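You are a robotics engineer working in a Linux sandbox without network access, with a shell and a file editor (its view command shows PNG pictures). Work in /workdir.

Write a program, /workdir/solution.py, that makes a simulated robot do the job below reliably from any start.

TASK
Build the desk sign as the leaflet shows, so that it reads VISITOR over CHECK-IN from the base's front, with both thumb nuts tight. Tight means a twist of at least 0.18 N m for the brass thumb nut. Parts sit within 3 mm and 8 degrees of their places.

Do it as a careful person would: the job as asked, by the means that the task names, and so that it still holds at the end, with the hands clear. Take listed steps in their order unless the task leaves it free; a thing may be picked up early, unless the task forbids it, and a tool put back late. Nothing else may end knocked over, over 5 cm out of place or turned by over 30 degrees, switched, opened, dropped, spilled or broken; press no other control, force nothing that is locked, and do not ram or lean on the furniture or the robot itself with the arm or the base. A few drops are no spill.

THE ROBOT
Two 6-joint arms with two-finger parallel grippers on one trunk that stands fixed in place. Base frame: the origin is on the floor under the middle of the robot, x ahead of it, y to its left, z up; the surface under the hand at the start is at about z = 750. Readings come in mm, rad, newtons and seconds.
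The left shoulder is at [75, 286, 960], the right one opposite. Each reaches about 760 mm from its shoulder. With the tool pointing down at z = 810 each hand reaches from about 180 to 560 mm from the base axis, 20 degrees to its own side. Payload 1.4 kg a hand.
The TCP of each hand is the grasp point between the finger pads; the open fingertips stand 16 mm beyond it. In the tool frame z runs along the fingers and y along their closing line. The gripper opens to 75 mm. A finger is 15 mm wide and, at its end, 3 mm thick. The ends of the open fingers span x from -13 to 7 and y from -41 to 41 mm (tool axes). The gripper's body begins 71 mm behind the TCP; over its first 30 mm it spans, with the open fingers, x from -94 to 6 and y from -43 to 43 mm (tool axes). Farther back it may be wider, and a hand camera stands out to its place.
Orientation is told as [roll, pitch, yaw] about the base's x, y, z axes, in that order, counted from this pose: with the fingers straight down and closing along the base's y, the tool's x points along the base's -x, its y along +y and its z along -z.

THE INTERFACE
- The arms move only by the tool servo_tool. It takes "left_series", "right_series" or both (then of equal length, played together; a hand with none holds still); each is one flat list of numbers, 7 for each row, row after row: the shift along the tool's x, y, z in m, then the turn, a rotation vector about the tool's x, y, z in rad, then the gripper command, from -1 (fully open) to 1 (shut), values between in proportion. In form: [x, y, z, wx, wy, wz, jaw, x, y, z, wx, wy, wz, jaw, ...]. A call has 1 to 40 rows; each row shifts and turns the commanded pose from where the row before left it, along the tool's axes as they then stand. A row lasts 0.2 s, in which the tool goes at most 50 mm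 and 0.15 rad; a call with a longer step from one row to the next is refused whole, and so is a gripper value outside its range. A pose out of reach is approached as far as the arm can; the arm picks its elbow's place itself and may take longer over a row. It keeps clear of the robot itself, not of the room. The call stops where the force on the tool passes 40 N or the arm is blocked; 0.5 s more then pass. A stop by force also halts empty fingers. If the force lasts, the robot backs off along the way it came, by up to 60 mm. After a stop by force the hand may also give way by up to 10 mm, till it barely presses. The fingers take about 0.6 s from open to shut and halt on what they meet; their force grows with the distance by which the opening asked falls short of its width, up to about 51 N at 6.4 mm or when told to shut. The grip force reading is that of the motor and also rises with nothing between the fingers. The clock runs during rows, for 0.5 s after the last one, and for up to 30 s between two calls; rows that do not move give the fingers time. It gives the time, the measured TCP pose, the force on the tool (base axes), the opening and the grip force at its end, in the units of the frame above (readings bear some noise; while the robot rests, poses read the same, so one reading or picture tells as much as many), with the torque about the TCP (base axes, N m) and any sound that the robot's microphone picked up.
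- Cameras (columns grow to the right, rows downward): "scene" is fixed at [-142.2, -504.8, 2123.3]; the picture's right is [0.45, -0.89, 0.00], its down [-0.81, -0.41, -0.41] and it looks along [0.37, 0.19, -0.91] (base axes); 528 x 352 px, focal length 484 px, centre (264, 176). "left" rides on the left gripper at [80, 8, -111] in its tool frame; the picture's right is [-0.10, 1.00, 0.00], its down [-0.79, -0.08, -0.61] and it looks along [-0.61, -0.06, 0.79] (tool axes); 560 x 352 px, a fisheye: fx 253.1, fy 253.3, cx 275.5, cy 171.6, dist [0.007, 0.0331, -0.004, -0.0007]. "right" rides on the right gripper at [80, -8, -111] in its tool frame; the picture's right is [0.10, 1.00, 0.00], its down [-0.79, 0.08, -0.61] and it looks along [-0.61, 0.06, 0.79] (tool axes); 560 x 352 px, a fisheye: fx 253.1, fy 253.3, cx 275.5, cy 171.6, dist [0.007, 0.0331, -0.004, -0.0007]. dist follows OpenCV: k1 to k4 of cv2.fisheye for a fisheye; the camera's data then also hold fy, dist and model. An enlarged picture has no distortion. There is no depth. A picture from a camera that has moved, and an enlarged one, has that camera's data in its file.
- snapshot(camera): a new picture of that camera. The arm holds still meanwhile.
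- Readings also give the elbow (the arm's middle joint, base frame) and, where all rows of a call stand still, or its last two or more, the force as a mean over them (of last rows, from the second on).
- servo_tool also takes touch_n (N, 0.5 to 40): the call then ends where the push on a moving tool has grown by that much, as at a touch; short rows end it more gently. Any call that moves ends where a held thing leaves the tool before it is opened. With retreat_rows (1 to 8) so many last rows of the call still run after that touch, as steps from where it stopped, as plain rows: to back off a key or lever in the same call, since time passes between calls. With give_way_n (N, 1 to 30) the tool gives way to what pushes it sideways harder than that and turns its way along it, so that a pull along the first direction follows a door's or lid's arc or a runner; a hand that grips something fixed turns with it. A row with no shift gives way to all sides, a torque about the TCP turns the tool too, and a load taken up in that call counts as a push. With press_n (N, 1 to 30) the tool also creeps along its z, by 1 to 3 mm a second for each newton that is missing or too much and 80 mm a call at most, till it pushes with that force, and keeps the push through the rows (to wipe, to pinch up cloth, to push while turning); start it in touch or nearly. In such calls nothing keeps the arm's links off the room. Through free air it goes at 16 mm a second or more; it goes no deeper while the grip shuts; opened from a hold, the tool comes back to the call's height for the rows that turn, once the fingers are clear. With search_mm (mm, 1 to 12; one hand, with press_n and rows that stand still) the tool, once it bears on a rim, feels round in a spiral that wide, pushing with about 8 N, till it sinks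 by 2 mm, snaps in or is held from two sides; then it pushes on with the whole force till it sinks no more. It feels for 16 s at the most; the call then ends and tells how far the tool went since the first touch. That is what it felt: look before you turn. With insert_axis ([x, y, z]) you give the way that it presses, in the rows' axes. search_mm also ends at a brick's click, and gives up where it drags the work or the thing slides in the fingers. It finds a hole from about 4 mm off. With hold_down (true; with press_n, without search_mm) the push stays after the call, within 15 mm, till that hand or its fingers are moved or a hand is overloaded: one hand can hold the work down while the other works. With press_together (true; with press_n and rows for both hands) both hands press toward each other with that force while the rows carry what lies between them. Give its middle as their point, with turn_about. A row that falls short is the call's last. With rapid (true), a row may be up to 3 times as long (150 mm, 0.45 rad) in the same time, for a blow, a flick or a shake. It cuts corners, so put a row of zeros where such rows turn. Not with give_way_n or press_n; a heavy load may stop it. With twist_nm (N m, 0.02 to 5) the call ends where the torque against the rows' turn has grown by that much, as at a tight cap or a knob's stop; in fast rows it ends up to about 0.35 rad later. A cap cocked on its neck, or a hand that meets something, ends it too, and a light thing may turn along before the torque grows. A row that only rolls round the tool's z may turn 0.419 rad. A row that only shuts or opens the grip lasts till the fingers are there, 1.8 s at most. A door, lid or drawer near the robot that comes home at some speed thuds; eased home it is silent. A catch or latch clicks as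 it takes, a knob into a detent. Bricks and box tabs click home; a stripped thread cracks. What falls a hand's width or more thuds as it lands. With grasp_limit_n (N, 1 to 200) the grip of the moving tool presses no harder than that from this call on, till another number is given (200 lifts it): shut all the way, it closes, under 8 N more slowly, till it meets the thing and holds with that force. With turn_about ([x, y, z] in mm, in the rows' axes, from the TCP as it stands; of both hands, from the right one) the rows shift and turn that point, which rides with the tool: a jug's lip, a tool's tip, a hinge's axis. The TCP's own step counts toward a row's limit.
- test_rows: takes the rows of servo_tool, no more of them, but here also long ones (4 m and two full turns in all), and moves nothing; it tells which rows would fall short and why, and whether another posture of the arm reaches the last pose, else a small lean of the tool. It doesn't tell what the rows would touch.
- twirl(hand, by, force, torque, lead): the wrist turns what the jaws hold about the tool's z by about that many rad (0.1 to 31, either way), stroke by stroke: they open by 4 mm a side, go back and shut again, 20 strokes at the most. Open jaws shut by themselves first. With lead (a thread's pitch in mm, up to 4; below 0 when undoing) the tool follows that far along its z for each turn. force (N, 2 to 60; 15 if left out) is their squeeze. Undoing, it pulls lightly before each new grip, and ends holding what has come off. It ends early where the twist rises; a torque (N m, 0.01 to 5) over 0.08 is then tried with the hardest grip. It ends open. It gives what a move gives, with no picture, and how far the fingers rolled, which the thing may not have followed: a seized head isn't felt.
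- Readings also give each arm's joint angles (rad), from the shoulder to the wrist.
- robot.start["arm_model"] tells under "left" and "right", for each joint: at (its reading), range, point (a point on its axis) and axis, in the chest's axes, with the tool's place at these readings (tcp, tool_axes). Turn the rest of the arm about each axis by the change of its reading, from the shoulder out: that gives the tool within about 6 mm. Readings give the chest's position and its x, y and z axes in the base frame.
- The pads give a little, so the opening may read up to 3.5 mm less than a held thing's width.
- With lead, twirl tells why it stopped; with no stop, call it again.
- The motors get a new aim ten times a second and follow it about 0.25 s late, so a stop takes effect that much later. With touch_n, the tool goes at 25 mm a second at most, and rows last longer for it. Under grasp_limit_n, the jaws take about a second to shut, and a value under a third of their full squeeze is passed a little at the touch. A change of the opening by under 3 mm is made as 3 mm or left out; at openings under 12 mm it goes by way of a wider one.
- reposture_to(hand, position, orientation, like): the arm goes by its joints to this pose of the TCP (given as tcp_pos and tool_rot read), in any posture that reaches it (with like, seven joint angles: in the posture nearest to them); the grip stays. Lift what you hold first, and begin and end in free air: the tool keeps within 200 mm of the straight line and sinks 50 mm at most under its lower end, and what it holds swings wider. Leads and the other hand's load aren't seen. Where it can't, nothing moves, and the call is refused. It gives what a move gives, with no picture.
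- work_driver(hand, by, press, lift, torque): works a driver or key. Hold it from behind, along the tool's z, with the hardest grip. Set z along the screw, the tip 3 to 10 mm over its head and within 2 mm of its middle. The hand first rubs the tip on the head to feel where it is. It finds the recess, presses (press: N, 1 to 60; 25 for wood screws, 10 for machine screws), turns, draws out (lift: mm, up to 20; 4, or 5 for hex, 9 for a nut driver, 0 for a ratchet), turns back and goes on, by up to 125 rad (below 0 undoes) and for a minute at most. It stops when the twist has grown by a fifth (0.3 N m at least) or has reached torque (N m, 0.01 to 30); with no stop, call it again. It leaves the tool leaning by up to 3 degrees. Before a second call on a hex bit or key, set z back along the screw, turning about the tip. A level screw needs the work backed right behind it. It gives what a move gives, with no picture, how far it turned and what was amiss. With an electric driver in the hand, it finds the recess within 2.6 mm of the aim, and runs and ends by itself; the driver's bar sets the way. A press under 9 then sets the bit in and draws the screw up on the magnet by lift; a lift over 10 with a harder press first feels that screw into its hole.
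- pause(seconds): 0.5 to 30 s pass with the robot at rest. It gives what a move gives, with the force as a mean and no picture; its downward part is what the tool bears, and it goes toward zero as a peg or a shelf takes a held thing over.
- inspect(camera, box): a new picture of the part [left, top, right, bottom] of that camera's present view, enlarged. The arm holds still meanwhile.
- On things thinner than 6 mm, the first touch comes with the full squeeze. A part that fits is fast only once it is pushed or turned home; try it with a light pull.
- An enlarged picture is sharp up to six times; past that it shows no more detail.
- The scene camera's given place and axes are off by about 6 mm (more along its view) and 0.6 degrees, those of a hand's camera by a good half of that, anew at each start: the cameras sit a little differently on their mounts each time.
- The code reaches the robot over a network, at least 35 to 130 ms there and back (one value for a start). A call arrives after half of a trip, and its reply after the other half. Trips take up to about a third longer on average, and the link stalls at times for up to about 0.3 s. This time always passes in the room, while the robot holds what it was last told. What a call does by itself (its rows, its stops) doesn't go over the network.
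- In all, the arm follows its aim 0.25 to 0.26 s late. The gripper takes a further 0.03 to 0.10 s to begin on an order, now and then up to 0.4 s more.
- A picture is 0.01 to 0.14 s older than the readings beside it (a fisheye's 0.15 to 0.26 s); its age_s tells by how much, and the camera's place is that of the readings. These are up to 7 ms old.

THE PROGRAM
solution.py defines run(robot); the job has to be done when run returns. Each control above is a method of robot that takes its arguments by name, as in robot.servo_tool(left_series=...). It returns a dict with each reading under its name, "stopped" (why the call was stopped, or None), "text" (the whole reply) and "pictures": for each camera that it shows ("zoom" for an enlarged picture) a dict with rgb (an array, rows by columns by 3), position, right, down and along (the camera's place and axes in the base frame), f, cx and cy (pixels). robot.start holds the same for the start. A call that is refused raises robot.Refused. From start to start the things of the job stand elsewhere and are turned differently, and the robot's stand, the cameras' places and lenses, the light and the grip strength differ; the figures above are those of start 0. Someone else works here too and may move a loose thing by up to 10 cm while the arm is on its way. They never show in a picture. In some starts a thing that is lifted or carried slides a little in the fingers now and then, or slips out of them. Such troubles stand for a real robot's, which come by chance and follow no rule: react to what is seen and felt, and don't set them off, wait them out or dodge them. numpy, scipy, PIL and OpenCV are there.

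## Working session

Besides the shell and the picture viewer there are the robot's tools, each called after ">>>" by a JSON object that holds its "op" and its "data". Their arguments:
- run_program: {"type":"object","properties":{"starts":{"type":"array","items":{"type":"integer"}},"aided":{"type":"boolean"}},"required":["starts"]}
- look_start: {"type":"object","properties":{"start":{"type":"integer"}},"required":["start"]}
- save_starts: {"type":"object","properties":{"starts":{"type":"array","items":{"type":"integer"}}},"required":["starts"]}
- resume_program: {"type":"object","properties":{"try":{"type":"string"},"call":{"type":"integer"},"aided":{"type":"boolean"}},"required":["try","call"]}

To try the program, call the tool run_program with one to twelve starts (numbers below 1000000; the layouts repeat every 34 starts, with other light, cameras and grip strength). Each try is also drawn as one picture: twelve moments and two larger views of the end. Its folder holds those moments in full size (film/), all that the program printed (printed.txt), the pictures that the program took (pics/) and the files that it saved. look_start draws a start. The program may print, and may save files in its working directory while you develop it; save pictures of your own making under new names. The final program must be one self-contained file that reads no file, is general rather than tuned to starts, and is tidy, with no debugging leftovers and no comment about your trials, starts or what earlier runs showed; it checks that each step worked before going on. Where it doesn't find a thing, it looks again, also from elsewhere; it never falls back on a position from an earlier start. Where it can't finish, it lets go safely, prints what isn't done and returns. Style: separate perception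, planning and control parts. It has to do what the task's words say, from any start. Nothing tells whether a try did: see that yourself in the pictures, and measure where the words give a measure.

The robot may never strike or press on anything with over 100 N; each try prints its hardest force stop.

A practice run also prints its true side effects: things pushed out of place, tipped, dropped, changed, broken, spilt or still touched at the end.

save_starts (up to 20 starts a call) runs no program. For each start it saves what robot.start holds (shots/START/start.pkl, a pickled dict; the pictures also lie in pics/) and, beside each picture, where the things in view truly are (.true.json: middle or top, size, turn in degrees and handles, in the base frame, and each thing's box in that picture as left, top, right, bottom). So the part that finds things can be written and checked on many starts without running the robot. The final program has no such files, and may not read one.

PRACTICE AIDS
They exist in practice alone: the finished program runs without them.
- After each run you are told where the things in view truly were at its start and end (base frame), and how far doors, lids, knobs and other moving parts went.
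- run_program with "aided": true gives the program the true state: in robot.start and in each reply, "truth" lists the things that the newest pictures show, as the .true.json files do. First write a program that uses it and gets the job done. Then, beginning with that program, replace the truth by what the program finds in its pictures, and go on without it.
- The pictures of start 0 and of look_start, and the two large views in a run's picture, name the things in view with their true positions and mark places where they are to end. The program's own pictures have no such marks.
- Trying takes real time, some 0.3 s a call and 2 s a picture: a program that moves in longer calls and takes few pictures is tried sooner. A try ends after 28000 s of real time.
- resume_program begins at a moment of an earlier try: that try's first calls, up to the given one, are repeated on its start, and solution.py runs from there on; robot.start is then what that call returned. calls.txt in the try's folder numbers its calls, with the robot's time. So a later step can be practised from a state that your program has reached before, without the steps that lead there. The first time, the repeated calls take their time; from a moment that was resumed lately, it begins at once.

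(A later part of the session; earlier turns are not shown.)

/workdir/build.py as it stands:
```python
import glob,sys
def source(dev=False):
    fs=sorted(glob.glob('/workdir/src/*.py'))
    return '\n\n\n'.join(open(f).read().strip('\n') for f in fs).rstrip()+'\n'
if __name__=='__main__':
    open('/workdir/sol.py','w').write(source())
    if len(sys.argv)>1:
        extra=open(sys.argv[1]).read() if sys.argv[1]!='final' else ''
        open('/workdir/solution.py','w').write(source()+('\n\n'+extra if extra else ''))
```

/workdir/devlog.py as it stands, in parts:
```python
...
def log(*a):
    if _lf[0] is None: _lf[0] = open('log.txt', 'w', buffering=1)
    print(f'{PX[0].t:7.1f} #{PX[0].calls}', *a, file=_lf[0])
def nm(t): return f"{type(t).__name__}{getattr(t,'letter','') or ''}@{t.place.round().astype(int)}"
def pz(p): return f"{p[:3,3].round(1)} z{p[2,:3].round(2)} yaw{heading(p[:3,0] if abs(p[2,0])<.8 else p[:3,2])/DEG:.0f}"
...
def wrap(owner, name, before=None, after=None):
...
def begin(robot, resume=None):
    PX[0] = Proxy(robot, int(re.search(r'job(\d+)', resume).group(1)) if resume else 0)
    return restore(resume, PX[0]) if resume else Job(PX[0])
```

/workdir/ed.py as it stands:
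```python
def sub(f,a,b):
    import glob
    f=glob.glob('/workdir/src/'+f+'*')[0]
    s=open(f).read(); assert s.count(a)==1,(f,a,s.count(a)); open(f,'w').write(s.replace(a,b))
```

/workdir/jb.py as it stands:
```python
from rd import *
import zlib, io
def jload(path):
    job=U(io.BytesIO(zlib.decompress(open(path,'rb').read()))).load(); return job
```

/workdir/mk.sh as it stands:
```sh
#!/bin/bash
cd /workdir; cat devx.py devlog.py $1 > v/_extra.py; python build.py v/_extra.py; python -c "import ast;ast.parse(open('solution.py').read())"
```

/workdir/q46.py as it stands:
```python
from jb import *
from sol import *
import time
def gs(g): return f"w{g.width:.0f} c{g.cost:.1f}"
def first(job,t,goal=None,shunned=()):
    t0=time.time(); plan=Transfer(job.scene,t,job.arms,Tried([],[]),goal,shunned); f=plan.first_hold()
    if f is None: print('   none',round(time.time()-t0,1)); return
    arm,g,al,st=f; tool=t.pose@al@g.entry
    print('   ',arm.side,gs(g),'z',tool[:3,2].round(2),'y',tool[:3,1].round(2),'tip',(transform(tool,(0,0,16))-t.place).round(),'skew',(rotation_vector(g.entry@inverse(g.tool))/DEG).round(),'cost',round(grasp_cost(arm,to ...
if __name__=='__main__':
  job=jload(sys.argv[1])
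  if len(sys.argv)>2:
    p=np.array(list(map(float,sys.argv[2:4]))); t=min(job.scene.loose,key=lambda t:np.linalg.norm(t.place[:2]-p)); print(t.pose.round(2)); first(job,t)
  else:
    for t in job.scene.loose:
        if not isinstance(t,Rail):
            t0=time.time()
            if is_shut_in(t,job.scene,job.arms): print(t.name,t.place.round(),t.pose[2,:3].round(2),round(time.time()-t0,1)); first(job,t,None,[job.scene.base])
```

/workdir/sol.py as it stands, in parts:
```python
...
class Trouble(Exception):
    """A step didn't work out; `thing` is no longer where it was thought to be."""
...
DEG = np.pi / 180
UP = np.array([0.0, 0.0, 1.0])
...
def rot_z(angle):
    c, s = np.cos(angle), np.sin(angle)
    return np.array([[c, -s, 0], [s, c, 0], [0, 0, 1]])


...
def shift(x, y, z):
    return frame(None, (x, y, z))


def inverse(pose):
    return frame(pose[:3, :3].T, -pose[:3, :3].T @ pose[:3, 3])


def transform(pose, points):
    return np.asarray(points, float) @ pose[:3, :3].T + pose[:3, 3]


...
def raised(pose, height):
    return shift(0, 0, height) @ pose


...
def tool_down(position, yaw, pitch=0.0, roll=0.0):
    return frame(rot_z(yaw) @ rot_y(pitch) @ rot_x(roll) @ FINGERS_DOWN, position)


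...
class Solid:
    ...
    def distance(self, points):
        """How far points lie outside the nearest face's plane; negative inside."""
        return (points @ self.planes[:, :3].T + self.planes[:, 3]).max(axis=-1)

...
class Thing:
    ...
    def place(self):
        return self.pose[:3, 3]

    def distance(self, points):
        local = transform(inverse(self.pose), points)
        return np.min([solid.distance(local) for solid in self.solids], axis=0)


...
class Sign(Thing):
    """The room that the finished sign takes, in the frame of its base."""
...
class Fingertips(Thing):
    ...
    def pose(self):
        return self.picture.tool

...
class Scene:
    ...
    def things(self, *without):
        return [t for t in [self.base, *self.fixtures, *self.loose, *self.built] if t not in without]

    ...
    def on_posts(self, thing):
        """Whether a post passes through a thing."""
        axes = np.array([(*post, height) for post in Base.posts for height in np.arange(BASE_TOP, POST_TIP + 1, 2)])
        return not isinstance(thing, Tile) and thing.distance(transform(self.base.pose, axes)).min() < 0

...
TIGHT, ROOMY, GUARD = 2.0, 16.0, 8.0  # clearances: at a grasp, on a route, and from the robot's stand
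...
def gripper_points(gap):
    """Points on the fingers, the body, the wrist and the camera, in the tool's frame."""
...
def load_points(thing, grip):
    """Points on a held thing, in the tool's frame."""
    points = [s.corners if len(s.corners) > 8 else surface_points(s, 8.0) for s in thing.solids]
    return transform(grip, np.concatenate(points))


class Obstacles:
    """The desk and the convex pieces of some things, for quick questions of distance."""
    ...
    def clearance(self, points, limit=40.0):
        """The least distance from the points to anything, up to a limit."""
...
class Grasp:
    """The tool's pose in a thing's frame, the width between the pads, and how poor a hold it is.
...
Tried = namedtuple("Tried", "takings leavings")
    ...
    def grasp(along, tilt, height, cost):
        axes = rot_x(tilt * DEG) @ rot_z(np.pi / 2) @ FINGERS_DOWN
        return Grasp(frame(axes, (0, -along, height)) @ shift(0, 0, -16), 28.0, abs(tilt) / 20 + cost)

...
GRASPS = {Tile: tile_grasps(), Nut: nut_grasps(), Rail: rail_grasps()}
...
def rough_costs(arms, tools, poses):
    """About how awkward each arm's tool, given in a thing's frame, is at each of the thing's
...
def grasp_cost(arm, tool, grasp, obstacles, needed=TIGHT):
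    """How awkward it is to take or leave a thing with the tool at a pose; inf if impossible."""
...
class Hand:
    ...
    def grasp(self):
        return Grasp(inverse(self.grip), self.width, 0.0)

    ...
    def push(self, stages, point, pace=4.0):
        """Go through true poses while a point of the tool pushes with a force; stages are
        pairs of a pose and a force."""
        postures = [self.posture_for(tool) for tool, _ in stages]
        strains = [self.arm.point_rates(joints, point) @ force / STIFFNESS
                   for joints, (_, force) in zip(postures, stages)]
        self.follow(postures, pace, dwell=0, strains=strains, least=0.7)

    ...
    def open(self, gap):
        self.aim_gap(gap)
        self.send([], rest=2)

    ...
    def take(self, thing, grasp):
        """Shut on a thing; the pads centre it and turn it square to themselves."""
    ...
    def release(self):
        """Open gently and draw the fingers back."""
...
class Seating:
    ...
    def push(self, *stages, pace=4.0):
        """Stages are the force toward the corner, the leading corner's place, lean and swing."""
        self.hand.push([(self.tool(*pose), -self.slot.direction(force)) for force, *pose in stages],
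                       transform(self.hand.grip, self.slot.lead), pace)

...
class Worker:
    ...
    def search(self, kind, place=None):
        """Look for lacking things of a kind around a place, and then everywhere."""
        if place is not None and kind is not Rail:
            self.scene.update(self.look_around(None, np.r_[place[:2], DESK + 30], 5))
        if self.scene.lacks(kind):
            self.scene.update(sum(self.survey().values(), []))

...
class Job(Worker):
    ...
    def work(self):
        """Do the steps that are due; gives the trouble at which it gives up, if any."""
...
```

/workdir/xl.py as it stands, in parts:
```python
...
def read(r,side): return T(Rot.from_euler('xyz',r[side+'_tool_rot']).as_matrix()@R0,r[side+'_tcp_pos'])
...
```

```bash
cd /workdir && cat > p2.py <<'EOF'
from ed import sub
sub('75', '''def is_shut_in(thing, scene, arms):
    """Whether no plain grasp would get at a loose thing with room to spare once the sign stands."""
    obstacles = Obstacles([*scene.fixtures, scene.base, Sign(scene.base.pose)])
    holds, poses = list(itertools.product(arms, GRASPS[type(thing)])), thing.pose @ np.array(thing.aliases)
    rough = rough_costs([arm for arm, _ in holds], [grasp.tool for _, grasp in holds], poses)
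    tries = ((*holds[row], poses[column]) for row, column in np.argwhere(np.isfinite(rough)))
    return all(grasp_cost(arm, pose @ grasp.tool, grasp, obstacles, 2 * TIGHT) == np.inf for arm, grasp, pose in tries)
''', '''def is_graspable(thing, pose, arms, obstacles):
    """Whether a plain grasp would get at a thing at a pose, with room to spare."""
    holds, poses = list(itertools.product(arms, GRASPS[type(thing)])), pose @ np.array(thing.aliases)
    rough = rough_costs([arm for arm, _ in holds], [grasp.tool for _, grasp in holds], poses)
    tries = ((*holds[row], poses[column]) for row, column in np.argwhere(np.isfinite(rough)))
    return any(grasp_cost(arm, pose @ grasp.tool, grasp, obstacles, 2 * TIGHT) < np.inf for arm, grasp, pose in tries)


def is_shut_in(thing, scene, arms):
    """Whether a loose thing would be hard to get at once the sign stands."""
    return not is_graspable(thing, thing.pose, arms, Obstacles([*scene.fixtures, scene.base, Sign(scene.base.pose)]))


def touches(thing):
    """Poses of the nearly shut fingers just over a thing's middle, as grasps."""
    column = thing.place + np.outer(np.arange(40, -1, -0.5), UP)
    spot, grasps = column[np.argmax(thing.distance(column) <= 0)] + TOUCH_LIFT * UP, []
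    for angles in itertools.product(range(0, 360, 30), (0, -20, 20, -40, 40), (0, -25, 25)):
        tool = tool_down((0, 0, 0), *np.array(angles) * DEG)
        points = transform(tool, gripper_points(TOUCH_GAP))
        lowest = points[points[:, 2] < points[:, 2].min() + 0.1].mean(0)
        grasps.append(Grasp(inverse(thing.pose) @ shift(*spot - lowest) @ tool, TOUCH_GAP, 0.0, narrowing=18))
    return grasps


def plan_drag(scene, thing, arms, tried):
    """An arm, a touch and a level way along which a thing can be drawn to where a grasp gets at
    it; None if there are none, or if the thing is stuck in another."""
    obstacles, body = Obstacles(scene.things(thing)), load_points(thing, raised(thing.pose, TOUCH_LIFT))
    needed = min(obstacles.clearance(body), 0.0) - 0.5
    if needed < -4 or scene.on_posts(thing):
        return None
    holds = list(itertools.product(arms, touches(thing)))
    angles = np.random.default_rng(len(tried.takings)).permutation(np.arange(0, 360, 20)) * DEG
    for way in (length * rot_z(angle)[:, 0] for length in (40, 65, 90) for angle in angles):
        steps = np.linspace(0 * way, way, 6)
        poses = np.array([shift(*step) @ thing.pose for step in steps])
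        if (all(obstacles.clearance(body + step) > needed for step in steps)
                and is_graspable(thing, poses[-1], arms, obstacles)):
            rough = rough_costs([arm for arm, _ in holds], [touch.tool for _, touch in holds], poses).sum(1)
            for arm, touch in (holds[row] for row in np.argsort(rough) if np.isfinite(rough[row])):
                if all(grasp_cost(arm, pose @ touch.tool, touch, obstacles, 2 * TIGHT) < np.inf for pose in poses):
                    return arm, touch, way
    return None
''')
sub('75', '''GRIPPER_HULL = ''', '''TOUCH_GAP, TOUCH_LIFT = 3.0, 3.0
GRIPPER_HULL = ''')
sub('90', '''    def pick(self, hand, thing, grasp):
        """Take a thing up, after making sure that it is still there."""
''', '''    def approach(self, hand, thing, grasp):
        """Bring the fingers to a thing, after making sure that it is still there; gives their pose."""
''')
sub('90', '''            raise Trouble(f"the fingers don't get around {thing.name}")
        hand.take(thing, grasp)
''', '''            raise Trouble(f"the fingers don't get at {thing.name}")
        return tool

    def pick(self, hand, thing, grasp):
        """Take a thing up, and see how it sits in the hand."""
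        tool = self.approach(hand, thing, grasp)
        hand.take(thing, grasp)
''')
sub('90', '''    def set_down(self, hand, plan, stage=None):
''', '''    def drag(self, thing):
        """Draw a thing into the open with the fingertips pressed on it, if there is a way."""
        if found := plan_drag(self.scene, thing, self.arms, self.tried):
            arm, touch, way = found
            hand = self.hands[arm.side]
            tool = raised(self.approach(hand, thing, touch), -TOUCH_LIFT)
            hand.push([(shift(*step) @ tool, -self.DRAG_FORCE * UP) for step in np.linspace(0 * way, way, 6)],
                      (0, 0, 16))
            thing.pose = shift(*way) @ thing.pose
            hand.release()

    def set_down(self, hand, plan, stage=None):
''')
sub('90', '''        """Handle a thing, or else a neighbour that hinders the hand."""
''', '''        """Handle a thing, or else a neighbour that hinders the hand; or else drag it."""
''')
sub('90', '''            raise Trouble(f"there is no way to take {thing.name}", thing)
''', '''            self.drag(thing)
            raise Trouble(f"there is no way to take {thing.name}", thing)
''')
sub('90', '''the other is parked."""

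''', '''the other is parked."""

    DRAG_FORCE = 6.0

''')
EOF
PYTHONPATH=. python p2.py && python build.py && cat > q58.py <<'EOF'
from q46 import *
job=jload(sys.argv[1]); p=np.array(list(map(float,sys.argv[2:4]))); t=min(job.scene.loose,key=lambda t:np.linalg.norm(t.place[:2]-p)); print(t.pose.round(2))
for n in range(3):
    t0=time.time(); f=plan_drag(job.scene,t,job.arms,Tried([0]*n,[]))
    if f is None: print('none',round(time.time()-t0,1)); continue
    arm,g,way=f; tool=t.pose@g.tool
    print(arm.side,g.gap,'z',tool[:3,2].round(2),'x',tool[:3,0].round(2),'tip',(transform(tool,(0,0,16))-t.place).round(1),'way',way.round(),round(time.time()-t0,1))
EOF
python q58.py runs/044_start217/job0308.pkl 584 -360; sed -n 70,140p devlog.py; ls runs/044_start217/*.pkl | grep job; grep -n "TROUBLE" runs/044_start217/log.txt | head
```

```text
[[  -0.     -0.08   -1.    584.16]
 [  -0.     -1.      0.08 -360.31]
 [  -1.      0.      0.    756.  ]
 [   0.      0.      0.      1.  ]]
right 3 z [ 0.42 -0.   -0.91] x [ 0.  1. -0.] tip [ 4.1  0.5 10.9] way [-38. -14.   0.] 0.1
right 3 z [ 0.42 -0.   -0.91] x [ 0.  1. -0.] tip [ 4.1  0.5 10.9] way [-38. -14.   0.] 0.2
right 3 z [ 0.42 -0.   -0.91] x [ 0.  1. -0.] tip [ 4.1  0.5 10.9] way [-38. -14.   0.] 0.1
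def _seen(r, c, self, thing, host, picture, **w): log(f'  as_seen fit {FIT[0]:.2f} guide {NREF[0]-c}', deg6(difference(thing.pose, r)).round(1)[2:])
wrap(Scene, 'expected', lambda *a, **k: NREF[0], _seen)
def _rise(r, c, self, thing, point, host, picture):
    keep('rise', self, thing, point, host, picture)
    log(f'  rise {nm(thing)} {r:.1f} fit {FIT[0]:.2f}')
    if abs(r) > 1.5 or FIT[0] < .6 or not isinstance(thing, Tile): dbg(picture, [thing, host], 'rise')
wrap(Scene, 'rise', None, _rise)
def _sits(r, c, self, thing, host, picture):
    log(f'  sits {nm(thing)} {r} {OFF[0]}')
    if not r: keep('sits', self, thing, host, picture); dbg(picture, [thing, host], 'sits')
OFF = [0]
wrap(globals(), 'letter_offset', None, lambda r, *a: OFF.__setitem__(0, r))
wrap(Scene, 'sits', None, _sits)
wrap(Scene, 'find_sign', lambda s, p: (keep('sign', s, *p), s.base.pose)[1], lambda r, c, s, p: log(' SIGN', deg6(difference(c, s.base.pose)).round(1)))
wrap(Worker, 'lay_down', lambda s, h: log(' LAY DOWN'))
wrap(globals(), 'read_face', None, lambda r, c, tile, picture, others: log('  read', nm(tile), r))
wrap(Worker, 'study', lambda s, t: t.pose, lambda r, c, s, t: log('  study', nm(t), pz(c), '->', pz(t.pose), f'fit {FIT[0]:.2f}'))
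wrap(Worker, 'pick', lambda s, h, t, g: log(' pick', h.side, nm(t), pz(t.pose), gs(g)), lambda r, c, s, h, t, g: log(f'  held gap {h.gap}'))
wrap(Worker, 'set_down', None, lambda r, c, s, h, p, st=None: log(' set down', nm(p.thing), pz(p.thing.pose)))
wrap(Worker, 'search', lambda s, k, p=None: log(' search', k.__name__, p), lambda r, c, s, *a: log(' now', [nm(t) for t in s.scene.loose]))
wrap(Scene, 'update', lambda s, p: keep('update', s, *p))
wrap(globals(), 'fit_at', lambda k, p, s, o, plain=False, wobble=None: keep('study', k, s, o, *p) if len(p) < 4 and p and p[0].distortion is None else None, lambda r, *a, **k: FIT.__setitem__(0, r[0]))
wrap(Hand, 'trim', None, lambda r, c, h, g, *a: log(f'   trim {r:.1f}', a) if r > max(1.5, a[0] if a else 0) else None)
wrap(Worker, 'survey', lambda s: log(' survey'))
wrap(Worker, 'get_bearings', None, lambda r, c, s: log('scene', '\n   '.join(f'{type(t).__name__} {pz(t.pose)}' for t in s.scene.things())))
wrap(Seating, 'push', None, lambda r, c, s, *a, **k: log('  seat', a[-1][2], 'W' * (len(a[-1]) > 3), s.felt().round(1)))
wrap(Seating, 'touch_down', None, lambda r, c, s: log('  touched', s.felt().round(1), 'side', s.slot.side))
wrap(Mounting, 'push', None, lambda r, c, s, *a, **k: log('  mount', s.felt().ravel().round(1), 'gap', s.hand.gap))
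wrap(Threading, 'push', None, lambda r, c, s, *a: log('  thread', s.felt().round(1), 'gap', s.hand.gap, 'M', s.hand.twist, len(a[1])))
wrap(Screwing, 'turn', None, lambda r, c, s, y: log(f'  turn {s.yaw/DEG:.1f} (aim {y[-1]/DEG:.1f}) M {s.hand.twist} gap {s.hand.gap} at', (s.hand.tool[:3, 3] - s.tip).round(1)))
wrap(Screwing, 'tighten', lambda s: log(' tighten', np.round(s.friction, 2)), lambda r, c, s: log(' tight', r))
def save(job, path):
    robots = [h.__dict__.pop('robot') for h in job.hands.values()]
    readings = [h.reading for h in job.hands.values()]
    for h in job.hands.values(): h.reading = {k: v for k, v in h.reading.items() if k != 'pictures'}; h.lens.masks = {}
    steps = job.__dict__.pop('steps')
    rgbs = [h.lens.rgb for h in job.hands.values()]
    for h in job.hands.values(): h.lens.rgb = np.zeros_like(h.lens.rgb)
    import io; b = io.BytesIO(); _P(b).dump(job); open(path, 'wb').write(zlib.compress(b.getvalue(), 1))
    job.steps = steps
    for h, r, d, rgb in zip(job.hands.values(), robots, readings, rgbs): h.robot, h.reading, h.lens.rgb = r, d, rgb
def restore(path, robot):
    import io; job = _U(io.BytesIO(zlib.decompress(open(path, 'rb').read()))).load()
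    for h in job.hands.values(): h.robot = robot
    keep = dict(job.__dict__); wi = Worker.__init__; Worker.__init__ = lambda s, r: None
    Job.__init__(job, robot); Worker.__init__ = wi; job.__dict__.update(keep); job.__dict__.setdefault('stuck_with', None); job.__dict__.setdefault('tried', Tried([], []))
    return job
def _step(name):
    def before(s, *a):
        log('STEP', name, *a); save(s, f'job{PX[0].calls:04d}.pkl')
    wrap(Job, name, before)
    f = getattr(Job, name)
    def g(*a):
        try: return f(*a)
        except Trouble: raise
        except Exception: log('ERROR', traceback.format_exc()); print(traceback.format_exc()[-400:]); raise
    setattr(Job, name, g)
for _name in ('clear_site', 'put_tile', 'put_rail', 'start_nut', 'tighten_nut', 'recover'): _step(_name)
def begin(robot, resume=None):
    PX[0] = Proxy(robot, int(re.search(r'job(\d+)', resume).group(1)) if resume else 0)
    return restore(resume, PX[0]) if resume else Job(PX[0])
runs/044_start217/job0046.pkl
runs/044_start217/job0094.pkl
runs/044_start217/job0133.pkl
runs/044_start217/job0237.pkl
runs/044_start217/job0275.pkl
runs/044_start217/job0299.pkl
runs/044_start217/job0308.pkl
runs/044_start217/job0310.pkl
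runs/044_start217/job0317.pkl
runs/044_start217/job0319.pkl
runs/044_start217/job0329.pkl
runs/044_start217/job0332.pkl
runs/044_start217/job0339.pkl
runs/044_start217/job0341.pkl
runs/044_start217/job0351.pkl
runs/044_start217/job0354.pkl
runs/044_start217/job0361.pkl
runs/044_start217/job0363.pkl
runs/044_start217/job0373.pkl
runs/044_start217/job0376.pkl
runs/044_start217/job0383.pkl
163:  618.7 #299 TROUBLE a tile is not where it was None < pick handle advance fetch put_tile
169:  647.3 #310 TROUBLE there is no way to take a tile TileK@[ 584 -360  756] < advance fetch put_tile work run <module>
175:  689.9 #319 TROUBLE there is no way to take a tile TileK@[ 584 -360  756] < advance fetch put_tile work run <module>
181:  749.2 #332 TROUBLE there is no way to take a tile TileK@[ 586 -359  756] < advance fetch put_tile work run <module>
187:  791.6 #341 TROUBLE there is no way to take a tile TileK@[ 584 -360  756] < advance fetch put_tile work run <module>
193:  851.2 #354 TROUBLE there is no way to take a tile TileK@[ 585 -359  756] < advance fetch put_tile work run <module>
199:  894.2 #363 TROUBLE there is no way to take a tile TileK@[ 584 -360  756] < advance fetch put_tile work run <module>
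205:  954.4 #376 TROUBLE there is no way to take a tile TileK@[ 585 -359  756] < advance fetch put_tile work run <module>
211:  998.9 #385 TROUBLE there is no way to take a tile TileK@[ 584 -361  756] < advance fetch put_tile work run <module>
```

```bash
cd /workdir && cat >> devlog.py <<'EOF'
def _drag(r, c, scene, t, *a):
    log(' DRAG', nm(t), pz(t.pose), r and (r[0].side, (t.pose @ r[1].tool)[:3, 2].round(2), r[2].round()))
wrap(globals(), 'plan_drag', None, _drag)
EOF
cat > e9.py <<'EOF'
class Enough(BaseException): pass
def run(robot):
    job = begin(robot, '/workdir/runs/044_start217/job0308.pkl'); n = [0]
    wrap(Hand, 'push', None, lambda r, c, h, *a, **k: log('  push', h.tool[:3, 3].round(1), h.reading[h.side + '_wrist_force']))
    def check(s, *a):
        n[0] += 1
        if n[0] > 3: raise Enough()
    wrap(Job, 'put_tile', check)
    try:
        print(job.work())
    except Enough:
        pass
    except Exception:
        log(traceback.format_exc()); print(traceback.format_exc()[-500:])
    print(open('log.txt').read()[-3500:])
EOF
./mk.sh e9.py
```

```text
(no output)
```

>>> {"op": "resume_program", "data": {"try": "044_start217", "call": 308}}

```text
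start 217: the program ran to its end; ended at 2410 s after 756 calls; force stops 0; side effects: none; picture: runs/045_start217/film.png
truly, at the start (base frame, mm): slotted rail middle [516.0, -150.0, 771.0], turned -90.0 degrees; top rail middle [454.0, -150.0, 769.0], turned -90.0 degrees; letter c tile middle [263.0, 228.0, 774.0], turned 31.0 degrees; letter h tile middle [399.0, -450.0, 779.0], turned -90.0 degrees; letter e tile middle [540.0, 207.0, 774.0], turned 120.0 degrees; letter c tile middle [262.0, -288.0, 774.0], turned -91.0 degrees; letter k tile middle [590.0, -536.0, 774.0], turned -99.0 degrees; dash tile middle [418.0, 273.0, 774.0], turned -40.0 degrees; letter i tile middle [399.0, 150.0, 779.0], turned -90.0 degrees; letter n tile middle [399.0, -398.0, 779.0], turned -90.0 degrees; letter v tile middle [270.0, -24.0, 774.0], turned 25.0 degrees; letter i tile middle [474.0, -502.0, 779.0], turned -90.0 degrees; letter s tile middle [474.0, 202.0, 779.0], turned -90.0 degrees; letter i tile middle [231.0, -437.0, 774.0], turned -170.0 degrees; letter t tile middle [268.0, -80.0, 774.0], turned -41.0 degrees; letter o tile middle [646.0, -373.0, 774.0], turned 32.0 degrees
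truly, at the end (base frame, mm): slotted rail middle [359.0, -149.0, 821.0], turned -90.0 degrees; top rail middle [360.0, -149.0, 875.0], turned -90.0 degrees; letter c tile middle [360.0, -132.0, 789.0], turned -90.0 degrees; letter h tile middle [360.0, -64.0, 789.0], turned -90.0 degrees; letter e tile middle [360.0, -98.0, 789.0], turned -90.0 degrees; letter c tile middle [359.0, -30.0, 789.0], turned -90.0 degrees; letter k tile middle [359.0, -166.0, 789.0], turned -89.0 degrees; dash tile middle [360.0, -200.0, 789.0], turned -90.0 degrees; letter i tile middle [360.0, -234.0, 789.0], turned -90.0 degrees; letter n tile middle [359.0, -268.0, 789.0], turned -89.0 degrees; letter v tile middle [359.0, -46.0, 845.0], turned -89.0 degrees; letter i tile middle [359.0, -148.0, 845.0], turned -90.0 degrees; letter s tile middle [359.0, -114.0, 845.0], turned -89.0 degrees; letter i tile middle [359.0, -80.0, 845.0], turned -91.0 degrees; letter t tile middle [359.0, -182.0, 845.0], turned -91.0 degrees; letter o tile middle [359.0, -216.0, 845.0], turned -90.0 degrees
 902.8] [4.9, -6.7, 2.6]
 2323.0 #1029   turn -100.6 (aim -100.9) M 0.11 gap 25.1 at [-1.7 -1.1  9.2]
 2326.7 #1030   push [357.6   1.7 902.4] [2.6, -6.0, 1.7]
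 2326.7 #1030   turn -156.7 (aim -156.9) M 0.1 gap 25.1 at [-2.4 -0.4  8.9]
 2343.2 #1035   push [358.8   2.7 900.7] [-6.4, 6.1, 1.2]
 2343.2 #1035   turn 11.5 (aim 11.1) M 0.11 gap 24.8 at [-1.1  0.6  7.1]
 2346.4 #1036   push [359.1   2.3 900.6] [-4.7, 4.6, 0.3]
 2346.4 #1036   turn -44.4 (aim -44.9) M 0.1 gap 24.8 at [-0.8  0.3  7. ]
 2349.9 #1037   push [358.7   2.1 900.5] [4.7, -5.5, 1.9]
 2349.9 #1037   turn -100.3 (aim -100.9) M 0.09 gap 24.8 at [-1.2  0.   7. ]
 2353.5 #1038   push [358.4   2.3 900.5] [3.6, -5.7, 0.6]
 2353.5 #1038   turn -156.6 (aim -156.9) M 0.08 gap 24.8 at [-1.6  0.2  6.9]
 2371.2 #1044   push [360.4   2.9 900.7] [-5.4, 5.4, -0.6]
 2371.2 #1044   turn 12.0 (aim 11.1) M 0.1 gap 24.8 at [0.4 0.9 7.1]
 2374.4 #1045   push [359.6   1.6 900.2] [-7.5, 6.6, 0.1]
 2374.4 #1045   turn -44.5 (aim -44.9) M 0.11 gap 24.8 at [-0.3 -0.5  6.7]
 2377.8 #1046   push [358.9   1.1 900.5] [6.3, -7.3, 1.5]
 2377.8 #1046   turn -99.5 (aim -100.9) M 0.21 gap 24.6 at [-1.1 -1.   6.9]
 2377.8 #1046  tighten 0.06
 2387.8 #1051   push [358.5   2.3 901.5] [-4.1, 2.4, 0.1]
 2387.8 #1051   turn 9.3 (aim 7.7) M 0.32 gap 24.6 at [-1.5  0.3  8. ]
 2389.6 #1052   push [358.6   2.5 901.5] [-6.4, 4.6, 0.3]
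 2389.6 #1052   turn 7.7 (aim 5.9) M 0.27 gap 24.6 at [-1.4  0.4  8. ]
 2391.3 #1053   push [358.6   2.5 901.5] [-7.1, 4.7, 0.6]
 2391.3 #1053   turn 6.2 (aim 4.3) M 0.25 gap 24.6 at [-1.4  0.4  8. ]
 2393.2 #1054   push [358.5   2.5 901.6] [-7.2, 5.6, -0.3]
 2393.2 #1054   turn 5.0 (aim 2.8) M 0.28 gap 24.6 at [-1.4  0.4  8.1]
 2394.9 #1055   push [358.6   2.6 901.5] [-5.6, 4.0, 0.3]
 2394.9 #1055   turn 3.9 (aim 1.6) M 0.34 gap 24.6 at [-1.4  0.5  8. ]
 2396.7 #1056   push [358.6   2.6 901.5] [-6.1, 4.9, 0.5]
 2396.7 #1056   turn 2.8 (aim 0.5) M 0.34 gap 24.6 at [-1.4  0.5  8. ]
 2398.5 #1057   push [358.6   2.7 901.5] [-8.1, 6.1, 0.6]
 2398.5 #1057   turn 1.4 (aim -0.6) M 0.33 gap 24.6 at [-1.4  0.6  8. ]
 2400.3 #1058   push [358.6   2.6 901.5] [-7.8, 5.2, -0.8]
 2400.3 #1058   turn 0.6 (aim -2.0) M 0.4 gap 24.6 at [-1.3  0.5  8. ]
 2402.1 #1059   push [358.6   2.7 901.5] [-7.1, 4.6, 0.8]
 2402.1 #1059   turn -0.2 (aim -2.8) M 0.37 gap 24.6 at [-1.3  0.6  8. ]
 2402.1 #1059  tight True
 2409.5 #1064   as_seen fit 0.73 guide 1 [ 0.1  0.5  2.  -0.9]
 2409.5 #1064   rise Nut@[360   2 887] 0.6 fit 0.86
```

```bash
cd /workdir && head -40 runs/045_start217/log.txt | cut -c1-220; grep -c TROUBLE runs/045_start217/log.txt
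```

```text
  635.1 #308 STEP put_tile CHECK-IN 4
  638.1 #310   read Tile@[ 584 -360  756] ('K', True)
  638.1 #310  DRAG TileK@[ 584 -360  756] [ 584.2 -360.3  756. ] z[-1. -0. -0.] yaw-4 ('right', array([ 0.42, -0.  , -0.91]), array([-38., -14.,   0.]))
  668.5 #312   confirm TileK@[ 583 -361  756] fit 0.90 [-0.  -0.   0.  -0.8 -0.8  0.3] OK 1
  681.4 #316   push [ 551.  -369.3  779.4] [6.9, -0.6, 2.3]
  684.4 #318 TROUBLE there is no way to take a tile TileK@[ 546 -375  756] < advance fetch put_tile work run <module>
  684.4 #318 STEP recover
  689.4 #321  search Tile [ 545.76 -374.81  756.25]
  709.6 #328  now ['Rail@[ 454 -150  764]', 'Tile-@[419 274 774]', 'TileI@[ 231 -438  774]', 'TileV@[269 -24 774]', 'TileT@[268 -80 774]', 'TileI@[ 475 -503  779]', 'TileO@[ 256 -224  774]', 'TileI@[400 150 779]', 'TileN
  709.6 #328 STEP put_tile CHECK-IN 4
  713.0 #330   read Tile@[ 558 -367  756] ('K', True)
  713.0 #330  pick right TileK@[ 558 -367  756] [ 557.9 -366.6  756. ] z[-1. -0. -0.] yaw-3 w30 z[0.94 0.   0.34] tip[0. 0. 0.] c4.0
  725.8 #333   confirm TileK@[ 557 -370  756] fit 0.81 [-0.   0.  -1.1 -1.2 -3.2  0.4] OK 1
  733.1 #338   in hand fit 0.97 (tool axes) [ 0.   0.8  0.  -1.1  0.2  0.1]
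  733.1 #338   held gap 28.8
  739.6 #340   in hand fit 0.91 (tool axes) [ 0.   0.9  0.  -1.   0.1  0.1]
  744.0 #342   push [ 256.3 -301.2  773.1] [-3.4, 0.6, 11.9]
  748.8 #345  set down TileK@[ 256 -296  756] [ 256. -296.  756.] z[-1.  0.  0.] yaw90
  748.8 #345  pick left TileK@[ 256 -296  756] [ 256. -296.  756.] z[-1.  0.  0.] yaw90 w30 z[ 0.77  0.   -0.64] tip[-1.  0. 20.] c5.1
  764.3 #348   confirm TileK@[ 259 -300  756] fit 0.63 [-0.  -0.  -0.5  3.3 -4.   0.1] OK 1
  777.9 #356   in hand fit 0.55 (tool axes) [0.  0.6 0.  1.5 0.1 0.3]
  777.9 #356   held gap 28.8
  787.2 #358   in hand fit 0.86 (tool axes) [-0.   0.6  0.   2.7  0.1 -1.1]
  791.8 #360    trim 1.5 (1.5, 1)
  793.5 #361   push [282.5  36.  801.6] [-4.5, 3.1, 5.0]
  798.1 #364  set down TileK@[268  28 774] [268.  28. 774.] z[0. 0. 1.] yaw-150
  798.1 #364  pick right TileK@[268  28 774] [268.  28. 774.] z[0. 0. 1.] yaw-150 w12 z[ 0. -0. -1.] tip[ 0. -7.  7.] c0.7
  810.7 #368   confirm TileK@[272  27 774] fit 0.86 [ 0.   0.  -1.8  4.  -0.5  0.3] OK 1
  822.7 #376   in hand fit 0.86 (tool axes) [ 0.   2.2 -0.  -1.5 -0.4  1.1]
  822.7 #376   held gap 11.7
  829.9 #378   in hand fit 0.90 (tool axes) [ 0.   1.5 -0.  -1.1 -0.6  0.5]
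  829.9 #378   as_seen fit 0.92 guide 1 [ 0.1 -0.5  1.6  1.1]
  836.1 #381   push [ 350.9 -174.1  818.9] [0.2, 0.9, 3.1]
  836.1 #381   seat 1.0  [ 2.4  4.5 -4. ]
  836.1 #382   in hand fit 0.74 (tool axes) [ 0.   0.1 -0.  -0.4 -0.2  0.6]
  836.1 #382   as_seen fit 0.96 guide 1 [ 0.1 -0.3  1.3  1.3]
  836.1 #382   touched [ 1.7  5.8 -2. ] side -1
  838.5 #383   push [ 348.6 -167.9  815.7] [0.1, -4.8, 3.1]
  838.5 #383   seat 1.0  [-1.  -0.9 -5. ]
  841.5 #384   push [ 355.7 -170.1  812.3] [-2.5, -2.6, 7.8]
1
```

```bash
cd /workdir && grep -H "no way to take" runs/0[34]*/log.txt | awk -F'[ :]+' '{print}' | sed 's/< .*//' | awk -F: '!s[$1]++' | cut -c1-160
```

```text
runs/032_start29/log.txt: 1211.6 #589 TROUBLE there is no way to take the slotted rail Rail@[ 215 -338  750] 
runs/034_start50/log.txt: 1457.1 #674 TROUBLE there is no way to take a thumb nut Nut@[ 266 -248  757] 
runs/034_start55/log.txt: 1459.7 #702 TROUBLE there is no way to take a thumb nut Nut@[ 371 -454  759] 
runs/040_start70/log.txt: 1508.9 #747 TROUBLE there is no way to take the top rail Rail@[ 418 -277  750] 
runs/041_start100/log.txt: 1445.7 #707 TROUBLE there is no way to take a tile TileO@[ 700 -684  774] 
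runs/041_start95/log.txt: 1882.2 #899 TROUBLE there is no way to take a thumb nut Nut@[301 -66 764] 
runs/041_start97/log.txt:  664.5 #323 TROUBLE there is no way to take a tile TileI@[ 186 -322  774] 
runs/042_start129/log.txt: 1801.4 #837 TROUBLE there is no way to take a thumb nut Nut@[299 -67 761] 
runs/044_start217/log.txt:  647.3 #310 TROUBLE there is no way to take a tile TileK@[ 584 -360  756] 
runs/045_start217/log.txt:  684.4 #318 TROUBLE there is no way to take a tile TileK@[ 546 -375  756] 
```

```bash
cd /workdir && cat > q59.py <<'EOF'
from q46 import *
import glob,re
cases=[('032_start29',589,215,-338),('034_start50',674,266,-248),('034_start55',702,371,-454),('040_start70',747,418,-277),('041_start100',707,700,-684),('041_start95',899,301,-66),('041_start97',323,186,-322),('042_start129',837,299,-67)]
for run,call,x,y in cases:
    fs=sorted(f for f in glob.glob(f'runs/{run}/job*.pkl') if int(re.search(r'job(\d+)',f).group(1))<=call)
    if not fs: print(run,'no pkl'); continue
    try: job=jload(fs[-1])
    except Exception as e: print(run,e); continue
    t=min(job.scene.loose,key=lambda t:np.linalg.norm(t.place[:2]-(x,y)))
    print(run,fs[-1][-11:],t.name,t.place.round(),t.pose[2,:3].round(2),'clear',round(Obstacles(job.scene.things(t)).clearance(load_points(t,raised(t.pose,3))),1))
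    first(job,t)
    t0=time.time(); f=plan_drag(job.scene,t,job.arms,Tried([],[]))
    if f is None: print('    drag none',round(time.time()-t0,1)); continue
    arm,g,way=f; tool=t.pose@g.tool
    print('    drag',arm.side,'z',tool[:3,2].round(2),'tip',(transform(tool,(0,0,16))-t.place).round(1),'way',way.round(),round(time.time()-t0,1),flush=True)
EOF
timeout 550 python q59.py
```

```text
032_start29 job0589.pkl the slotted rail [ 215. -338.  750.] [-0. -0.  1.] clear 2.9
    right w28 c8.6 z [-0. -0. -1.] y [ 1.   -0.01 -0.  ] tip [  -1. -115.    3.] skew [0. 0. 0.] cost 2.8 stage (array([ 196., -512.,  750.]), array([0., 0., 1.])) 0.1
    drag right z [-0.42 -0.31 -0.85] tip [-4.1 -6.9 21.5] way [-20. -35.   0.] 0.3
034_start50 job0674.pkl a thumb nut [ 266. -248.  757.] [-0.01  0.   -1.  ] clear 2.4
    right w25 c2.5 z [-0.01 -0.01 -1.  ] y [-1.  0.  0.] tip [-0. -0. -3.] skew [0. 0. 0.] cost 1.7 stage (array([ 244., -200.,  758.]), array([-0.,  0., -1.])) 0.2
    drag none 2.1
034_start55 job0702.pkl a thumb nut [ 371. -454.  759.] [-0.68  0.    0.74] clear 0.3
    right w25 c3.0 z [-0.    0.3  -0.95] y [1.   0.01 0.  ] tip [-0.  7. -0.] skew [0. 0. 0.] cost 3.0 stage (array([ 244., -548.,  761.]), array([0.7, 0. , 0.7])) 1.5
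    drag right z [-0.  0. -1.] tip [ 0.   0.5 13.5] way [40.  0.  0.] 0.1
040_start70 job0747.pkl the top rail [ 418. -277.  750.] [0. 0. 1.] clear -1.4
    right w28 c10.1 z [ 0.  0. -1.] y [1. 0. 0.] tip [   1. -158.    2.] skew [0. 0. 0.] cost 3.1 stage (array([ 454., -267.,  764.]), array([0., 0., 1.])) 0.2
    drag none 0.1
041_start100 job0707.pkl a tile [ 700. -684.  774.] [0. 0. 1.] clear 3.0
   none 12.3
    drag none 0.2
041_start95 job0899.pkl a thumb nut [301. -66. 764.] [-0.66  0.   -0.75] clear 2.2
    left w25 c10.2 z [-0.01 -0.47 -0.88] y [-0.05  0.88 -0.47] tip [-1.  1.  1.] skew [0. 0. 0.] cost 2.6 stage (array([532., 136., 758.]), array([-0.,  0., -1.])) 3.0
    drag right z [-0. -0. -1.] tip [-0.  -0.5 13.5] way [40.  0.  0.] 0.1
041_start97 job0323.pkl a tile [ 186. -322.  774.] [-0.  0.  1.] clear 3.0
    right w34 c9.9 z [-0.39 -0.24 -0.89] y [-0.3   0.94 -0.13] tip [ 1.  0. -1.] skew [0. 0. 0.] cost 2.5 stage (array([ 184., -500.,  774.]), array([0., 0., 1.])) 8.8
    drag right z [-0.21 -0.37 -0.91] tip [-2.5 -3.3 28.9] way [31. 26.  0.] 0.1
042_start129 job0837.pkl a thumb nut [299. -67. 761.] [-0.3   0.   -0.95] clear 1.9
    right w25 c2.5 z [ 0.05 -0.13 -0.99] y [-0.97  0.21 -0.08] tip [ 0. -1. -3.] skew [0. 0. 0.] cost 2.1 stage (array([412., -92., 758.]), array([-0.,  0., -1.])) 0.3
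    drag right z [-0.  0. -1.] tip [-0.  -0.5 11. ] way [40.  0.  0.] 0.1
```

```bash
cd /workdir && grep -n "TileO\|Tile@\[ *[67][0-9][0-9] -6" runs/041_start100/log.txt | cut -c1-170 | head -12; grep -n "Tile \[ *[67][0-9.]* *-6" runs/041_start100/log.txt runs/042_start134/log.txt | head; grep -n "pick.*@\[ *6[0-9][0-9] -6" runs/04*/log.txt | cut -c1-200; cat src/20_arm.py | sed -n 1,156p
```

```text
43:  152.5 #69   read Tile@[ 696 -670  782] ('', False)
257:  968.9 #496  now ['Rail@[ 502 -300  764]', 'TileT@[405 111 774]', 'TileR@[666  47 774]', 'Tile@[ 696 -670  782]', 'TileV@[337 -97 774]', 'TileI@[ 245 -659  774]', 'T
393: 1373.7 #679 TROUBLE a tile can't be made out Tile@[ 690 -671  774] < study tile_with put_tile work run
396: 1380.2 #682  now ['Rail@[ 502 -300  764]', 'TileR@[666  47 774]', 'Tile@[ 696 -670  782]', 'Nut@[373 -51 771]', 'Nut@[ 378 -606  771]']
398: 1395.2 #686   study Tile@[ 688 -669  774] [ 696.3 -670.1  782.1] z[ 0.71 -0.29  0.64] yaw13 -> [ 687.8 -668.6  774. ] z[ 0. -0.  1.] yaw8 fit 0.93
399: 1398.0 #688   read Tile@[ 688 -669  774] ('O', False)
400: 1398.0 #688  pick right TileO@[ 688 -669  774] [ 687.8 -668.6  774. ] z[ 0. -0.  1.] yaw8 w32 z[ 0.76 -0.41 -0.5 ] tip[-0.  0. 19.] c12.7
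401: 1407.7 #690   confirm TileO@[ 688 -667  774] fit 0.81 [ 0.  -0.   3.4  0.   1.6 -0.4] OK 1
405: 1442.5 #705  now ['Rail@[ 502 -300  764]', 'TileR@[666  47 774]', 'Nut@[373 -51 771]', 'Nut@[ 378 -606  771]', 'Tile@[ 700 -684  774]']
407: 1445.7 #707   read Tile@[ 700 -684  774] ('O', False)
408: 1445.7 #707 TROUBLE there is no way to take a tile TileO@[ 700 -684  774] < advance fetch put_tile work run <module>
411: 1466.9 #714  now ['Rail@[ 502 -300  764]', 'TileR@[666  47 774]', 'Nut@[373 -51 771]', 'Nut@[ 378 -606  771]', 'Tile@[ 701 -684  774]']
runs/041_start100/log.txt:18:   Tile [ 696.3 -670.1  782.1] z[-0.71  0.29  0.64] yaw-167
runs/041_start100/log.txt:395: 1380.2 #682  search Tile [ 690.09 -670.62  774.  ]
runs/041_start100/log.txt:404: 1429.5 #701  search Tile [ 688.24 -665.79  773.6 ]
runs/041_start100/log.txt:410: 1456.9 #710  search Tile [ 699.77 -683.56  774.  ]
runs/041_start100/log.txt:416: 1482.1 #719  search Tile [ 700.6  -684.27  774.11]
runs/041_start100/log.txt:422: 1505.1 #728  search Tile [ 700.19 -681.91  774.12]
runs/041_start100/log.txt:428: 1530.6 #737  search Tile [ 700.29 -682.17  774.  ]
runs/041_start100/log.txt:434: 1555.5 #746  search Tile [ 699.9  -682.15  774.  ]
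runs/042_start134/log.txt:15:   Tile [ 688.4 -667.5  774. ] z[ 0. -0.  1.] yaw8
runs/040_start76/log.txt:361: 1206.9 #589  pick right TileO@[ 618 -654  774] [ 618.5 -653.9  774. ] z[0. 0. 1.] yaw-34 w30 z[ 0.77  0.   -0.64] tip[ 1.  0. -1.] c2.5
runs/041_start100/log.txt:400: 1398.0 #688  pick right TileO@[ 688 -669  774] [ 687.8 -668.6  774. ] z[ 0. -0.  1.] yaw8 w32 z[ 0.76 -0.41 -0.5 ] tip[-0.  0. 19.] c12.7
runs/041_start94/log.txt:364: 1236.9 #587  pick right TileO@[ 607 -625  774] [ 606.8 -625.4  774. ] z[ 0. -0.  1.] yaw83 w12 z[ 0.   -0.77 -0.64] tip[ 0. -3. -3.] c0.0
runs/042_start134/log.txt:373: 1407.5 #715  pick right TileO@[ 688 -668  774] [ 688.4 -667.5  774. ] z[ 0. -0.  1.] yaw8 w12 z[ 0.   -0.83 -0.55] tip[ 0. -0. 18.] c9.8 SKEW
runs/044_start212/log.txt:367: 1171.9 #574  pick right TileO@[ 619 -653  774] [ 619.2 -653.4  774. ] z[-0.  0.  1.] yaw-42 w30 z[ 0.77  0.   -0.64] tip[ 1.  0. -1.] c2.5

# ======================================================================================
# Models: the arms
# ======================================================================================

SIZES = np.array([264.0, 252.24, 44.0, 0.0, 166.3])  # upper arm, forearm, from wrist to TCP
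WRIST_LINK, ELBOW_BEND = 74.0, 1.811
JOINT_LOW = np.array([-2.2, -1.536, 0.035, -1.536, -1.536, -2.059])
JOINT_HIGH = np.array([2.2, 2.059, 3.054, 1.536, 1.536, 2.059])
HOME = np.array([0.0, 0.44, 1.44, 1.26, 0.0, 0.0])
MAX_GAP = 75.0


class Arm:
    """Kinematics of one arm, and how its true pose departs from the one that is read.

    Joints: azimuth, shoulder, elbow, wrist pitch, wrist roll, spin. The errors are joint
    offsets, the foot's tilt and the TCP's error at HOME, the camera's mount, sag under gravity,
    backlash and link sizes. The readings are zeroed at HOME by a shift of the whole arm.
    """

    OFFSET, FOOT, MOUNT, SAG, PLAY, SIZE = (slice(0, 6), slice(6, 12), slice(12, 18), slice(18, 24),
                                            slice(24, 30), slice(30, 35))
    UNITS = np.repeat([DEG, 1.0, DEG, 1.0, DEG, 1.0], [9, 3, 3, 3, 12, 5])
    TYPICAL = UNITS * np.r_[(0, 0.5, 0, -0.5, 0, 0), (0.1, -0.95, 0, -0.3, 0.3, 1.5), np.zeros(6),
                            (0.32, 0, 0.07, 0.13, 0.7, -0.6), (-0.15, -0.06, -0.03, -0.05, -0.09, -0.07),
                            (1.2, 0.4, 0.6, 0, -1.9)]
    SPREAD = UNITS * np.r_[(0.5, 0.25, 0.45, 2.5, 2.0, 2.3), (0.25, 0.4, 0.2, 0.8, 0.8, 1.0),
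                           (0.22, 0.24, 0.16, 2.2, 2.2, 4.3), (0.08, 0.25, 0.03, 0.06, 0.06, 0.2),
                           [0.025] * 6, (0.7, 0.7, 0.8, 0.6, 0.6)]

    def __init__(self, side, mount):
        self.side, self.mount = side, mount
        self.foot = np.array([60.0, -300.0 if side == "right" else 300.0, 960.0])
        self.assume(self.TYPICAL)

    def assume(self, errors):
        """Take these to be the arm's errors."""
        self.errors, self.sizes, self.zeroing = errors, SIZES + errors[self.SIZE], np.zeros(3)
        self.true_mount = self.mount @ twist_frame(errors[self.MOUNT])
        self.footing = frame(rotation(errors[self.FOOT][:3]), self.foot) @ shift(*-self.foot)
        self.zeroing = (self.forward(HOME) - self.true_tool(HOME))[:3, 3] + errors[self.FOOT][3:]
        self.footing = shift(*self.zeroing) @ self.footing
        return self

    def carry(self, motion):
        """Change the errors so that the true poses follow a rigid motion of the room."""
        errors = self.errors.copy()
        errors[self.FOOT] = np.r_[rotation_vector(motion @ self.footing),
                                  (motion @ self.true_tool(HOME) - self.forward(HOME))[:3, 3]]
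        self.assume(errors)

    @staticmethod
    def _slopes(joints):
        """How far the upper arm, the forearm and the wrist link point below the level."""
        return np.cumsum(joints[1:4]) - [np.pi / 2, ELBOW_BEND, np.pi / 2]

    def skeleton(self, joints, sizes=SIZES):
        """Places of the shoulder, the elbow and the two wrist joints."""
        slopes = self._slopes(joints)
        links = np.array([*sizes[:2], WRIST_LINK])
        out = 20 + np.r_[0, np.cumsum(links * np.cos(slopes))]
        down = np.r_[0, np.cumsum(links * np.sin(slopes))]
        return self.foot + np.c_[out * np.cos(joints[0]), out * np.sin(joints[0]), -down]

    def forward(self, joints, sizes=SIZES):
        pitch = self._slopes(joints)[2] - np.pi / 2
        axes = tool_down((0, 0, 0), joints[0], pitch, joints[4])[:3, :3] @ rot_z(joints[5])
        return frame(axes, self.skeleton(joints, sizes)[3] + axes @ sizes[2:])

    def backward(self, poses, sizes=SIZES):
        """Joints for read poses, regardless of their ranges; NaN where they are too far."""
        axes, (upper, fore) = poses[..., :3, :3], sizes[:2]
        x, y, z = np.moveaxis(poses[..., :3, 3] - axes @ sizes[2:] - self.foot, -1, 0)
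        azimuth = np.arctan2(y, x)
        cos, sin = np.cos(azimuth)[..., None], np.sin(azimuth)[..., None]
        ahead = cos * axes[..., 0, :] + sin * axes[..., 1, :]
        aside = cos * axes[..., 1, :] - sin * axes[..., 0, :]
        pitch = np.arctan2(-ahead[..., 2], -axes[..., 2, 2])
        roll, spin = np.arcsin(np.clip(aside[..., 2], -1, 1)), np.arctan2(aside[..., 0], aside[..., 1])
        out, down = np.hypot(x, y) - 20 + WRIST_LINK * np.sin(pitch), -z - WRIST_LINK * np.cos(pitch)
        cosine = (out**2 + down**2 - upper**2 - fore**2) / (2 * upper * fore)
        bend = np.arccos(np.where(np.abs(cosine) > 1, np.nan, cosine))
        shoulder = np.pi / 2 + np.arctan2(down, out) - np.arctan2(fore * np.sin(bend), upper + fore * cosine)
        elbow = bend - np.pi / 2 + ELBOW_BEND
        return np.stack([azimuth, shoulder, elbow, pitch + np.pi - shoulder - elbow, roll, spin], -1)

    def point_rates(self, joints, point):
        """How fast a point of the tool moves with each joint."""
        places = [transform(self.forward(joints + step), point) for step in np.eye(7, 6) * 1e-4]
        return (np.array(places[:6]) - places[6]) / 1e-4

    @staticmethod
    def bend(joints):
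        """How far the elbow is from straight."""
        return joints[..., 2] + np.pi / 2 - ELBOW_BEND

    def _stretch(self, joints):
        """The elbow's bend, and the zeroing's part along the arm as a share of its length."""
        along = self.zeroing[0] * np.cos(joints[..., 0]) + self.zeroing[1] * np.sin(joints[..., 0])
        return self.bend(joints), np.abs(along) / SIZES[:2].sum()

    def room(self, joints):
        """How far the joints are from the nearest end of range, or from too straight an elbow."""
        bend, share = self._stretch(joints)
        return np.minimum(np.minimum(joints - JOINT_LOW, JOINT_HIGH - joints).min(-1),
                          bend - np.maximum(0.14, np.sqrt(6 * share)))

    def _bending(self, joints, preload):
        """How far the joints truly lie beyond their readings. The zeroing acts through the
        elbow, and so falls short where that is nearly straight."""
        slopes = self._slopes(joints)
        upper, fore, hand = np.cos(slopes) * [1, 1, np.cos(joints[4])]
        sideways = np.sin(slopes[2]) * np.sin(joints[4])
        loads = self.errors[self.SAG] * [upper, fore, hand, fore, hand, sideways]
        bend, share = self._stretch(joints)
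        short = 2 * np.arccos(np.cos(bend / 2) * np.cos(share / np.sin(max(bend, 0.2) / 2))) - abs(bend)
        sag = np.array([0, loads[:3].sum() - 0.49 * short, loads[3] + short, loads[4] - 0.51 * short, loads[5], 0])
        return self.errors[self.OFFSET] + sag + self.errors[self.PLAY] * preload

    def true_tool(self, joints, preload=0.0):
        return self.footing @ self.forward(joints + self._bending(joints, preload), self.sizes)

    def true_camera(self, joints, preload=0.0):
        return self.true_tool(joints, preload) @ self.true_mount

    def camera_response(self, joints, preload):
        """The camera's twist, in its own axes, for one spread of each error."""
        back = inverse(self.true_camera(joints, preload))
        moved = [back @ copy.copy(self).assume(self.errors + step).true_camera(joints, preload)
                 for step in np.diag(self.SPREAD) * 0.01]
        return np.array([np.r_[rotation_vector(m), m[:3, 3]] for m in moved]).T / 0.01

    def _true_joints(self, tools):
        return self.backward(inverse(self.footing) @ tools, self.sizes)

    def rough_joints(self, tools):
        """About the joint readings at which the tool truly has these poses."""
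        return self._true_joints(tools) - self.errors[self.OFFSET]

    def joints_for(self, tool, preload=0.0, margin=0.03):
        """Joint readings at which the tool truly has this pose; None if out of reach."""
        bent = self._true_joints(tool)
        if np.isnan(bent).any():
            return None
        joints = bent - self.errors[self.OFFSET]
        for _ in range(8):
            joints, before = bent - self._bending(joints, preload), joints
            if np.abs(joints - before).max() < 0.003:
                break
        return joints if self.room(joints) > margin else None


def preload_of(command, joints):
    """To which side of its backlash each joint is driven, from -1 to 1."""
    return np.clip((command - joints) / 0.0015, -1, 1)
```

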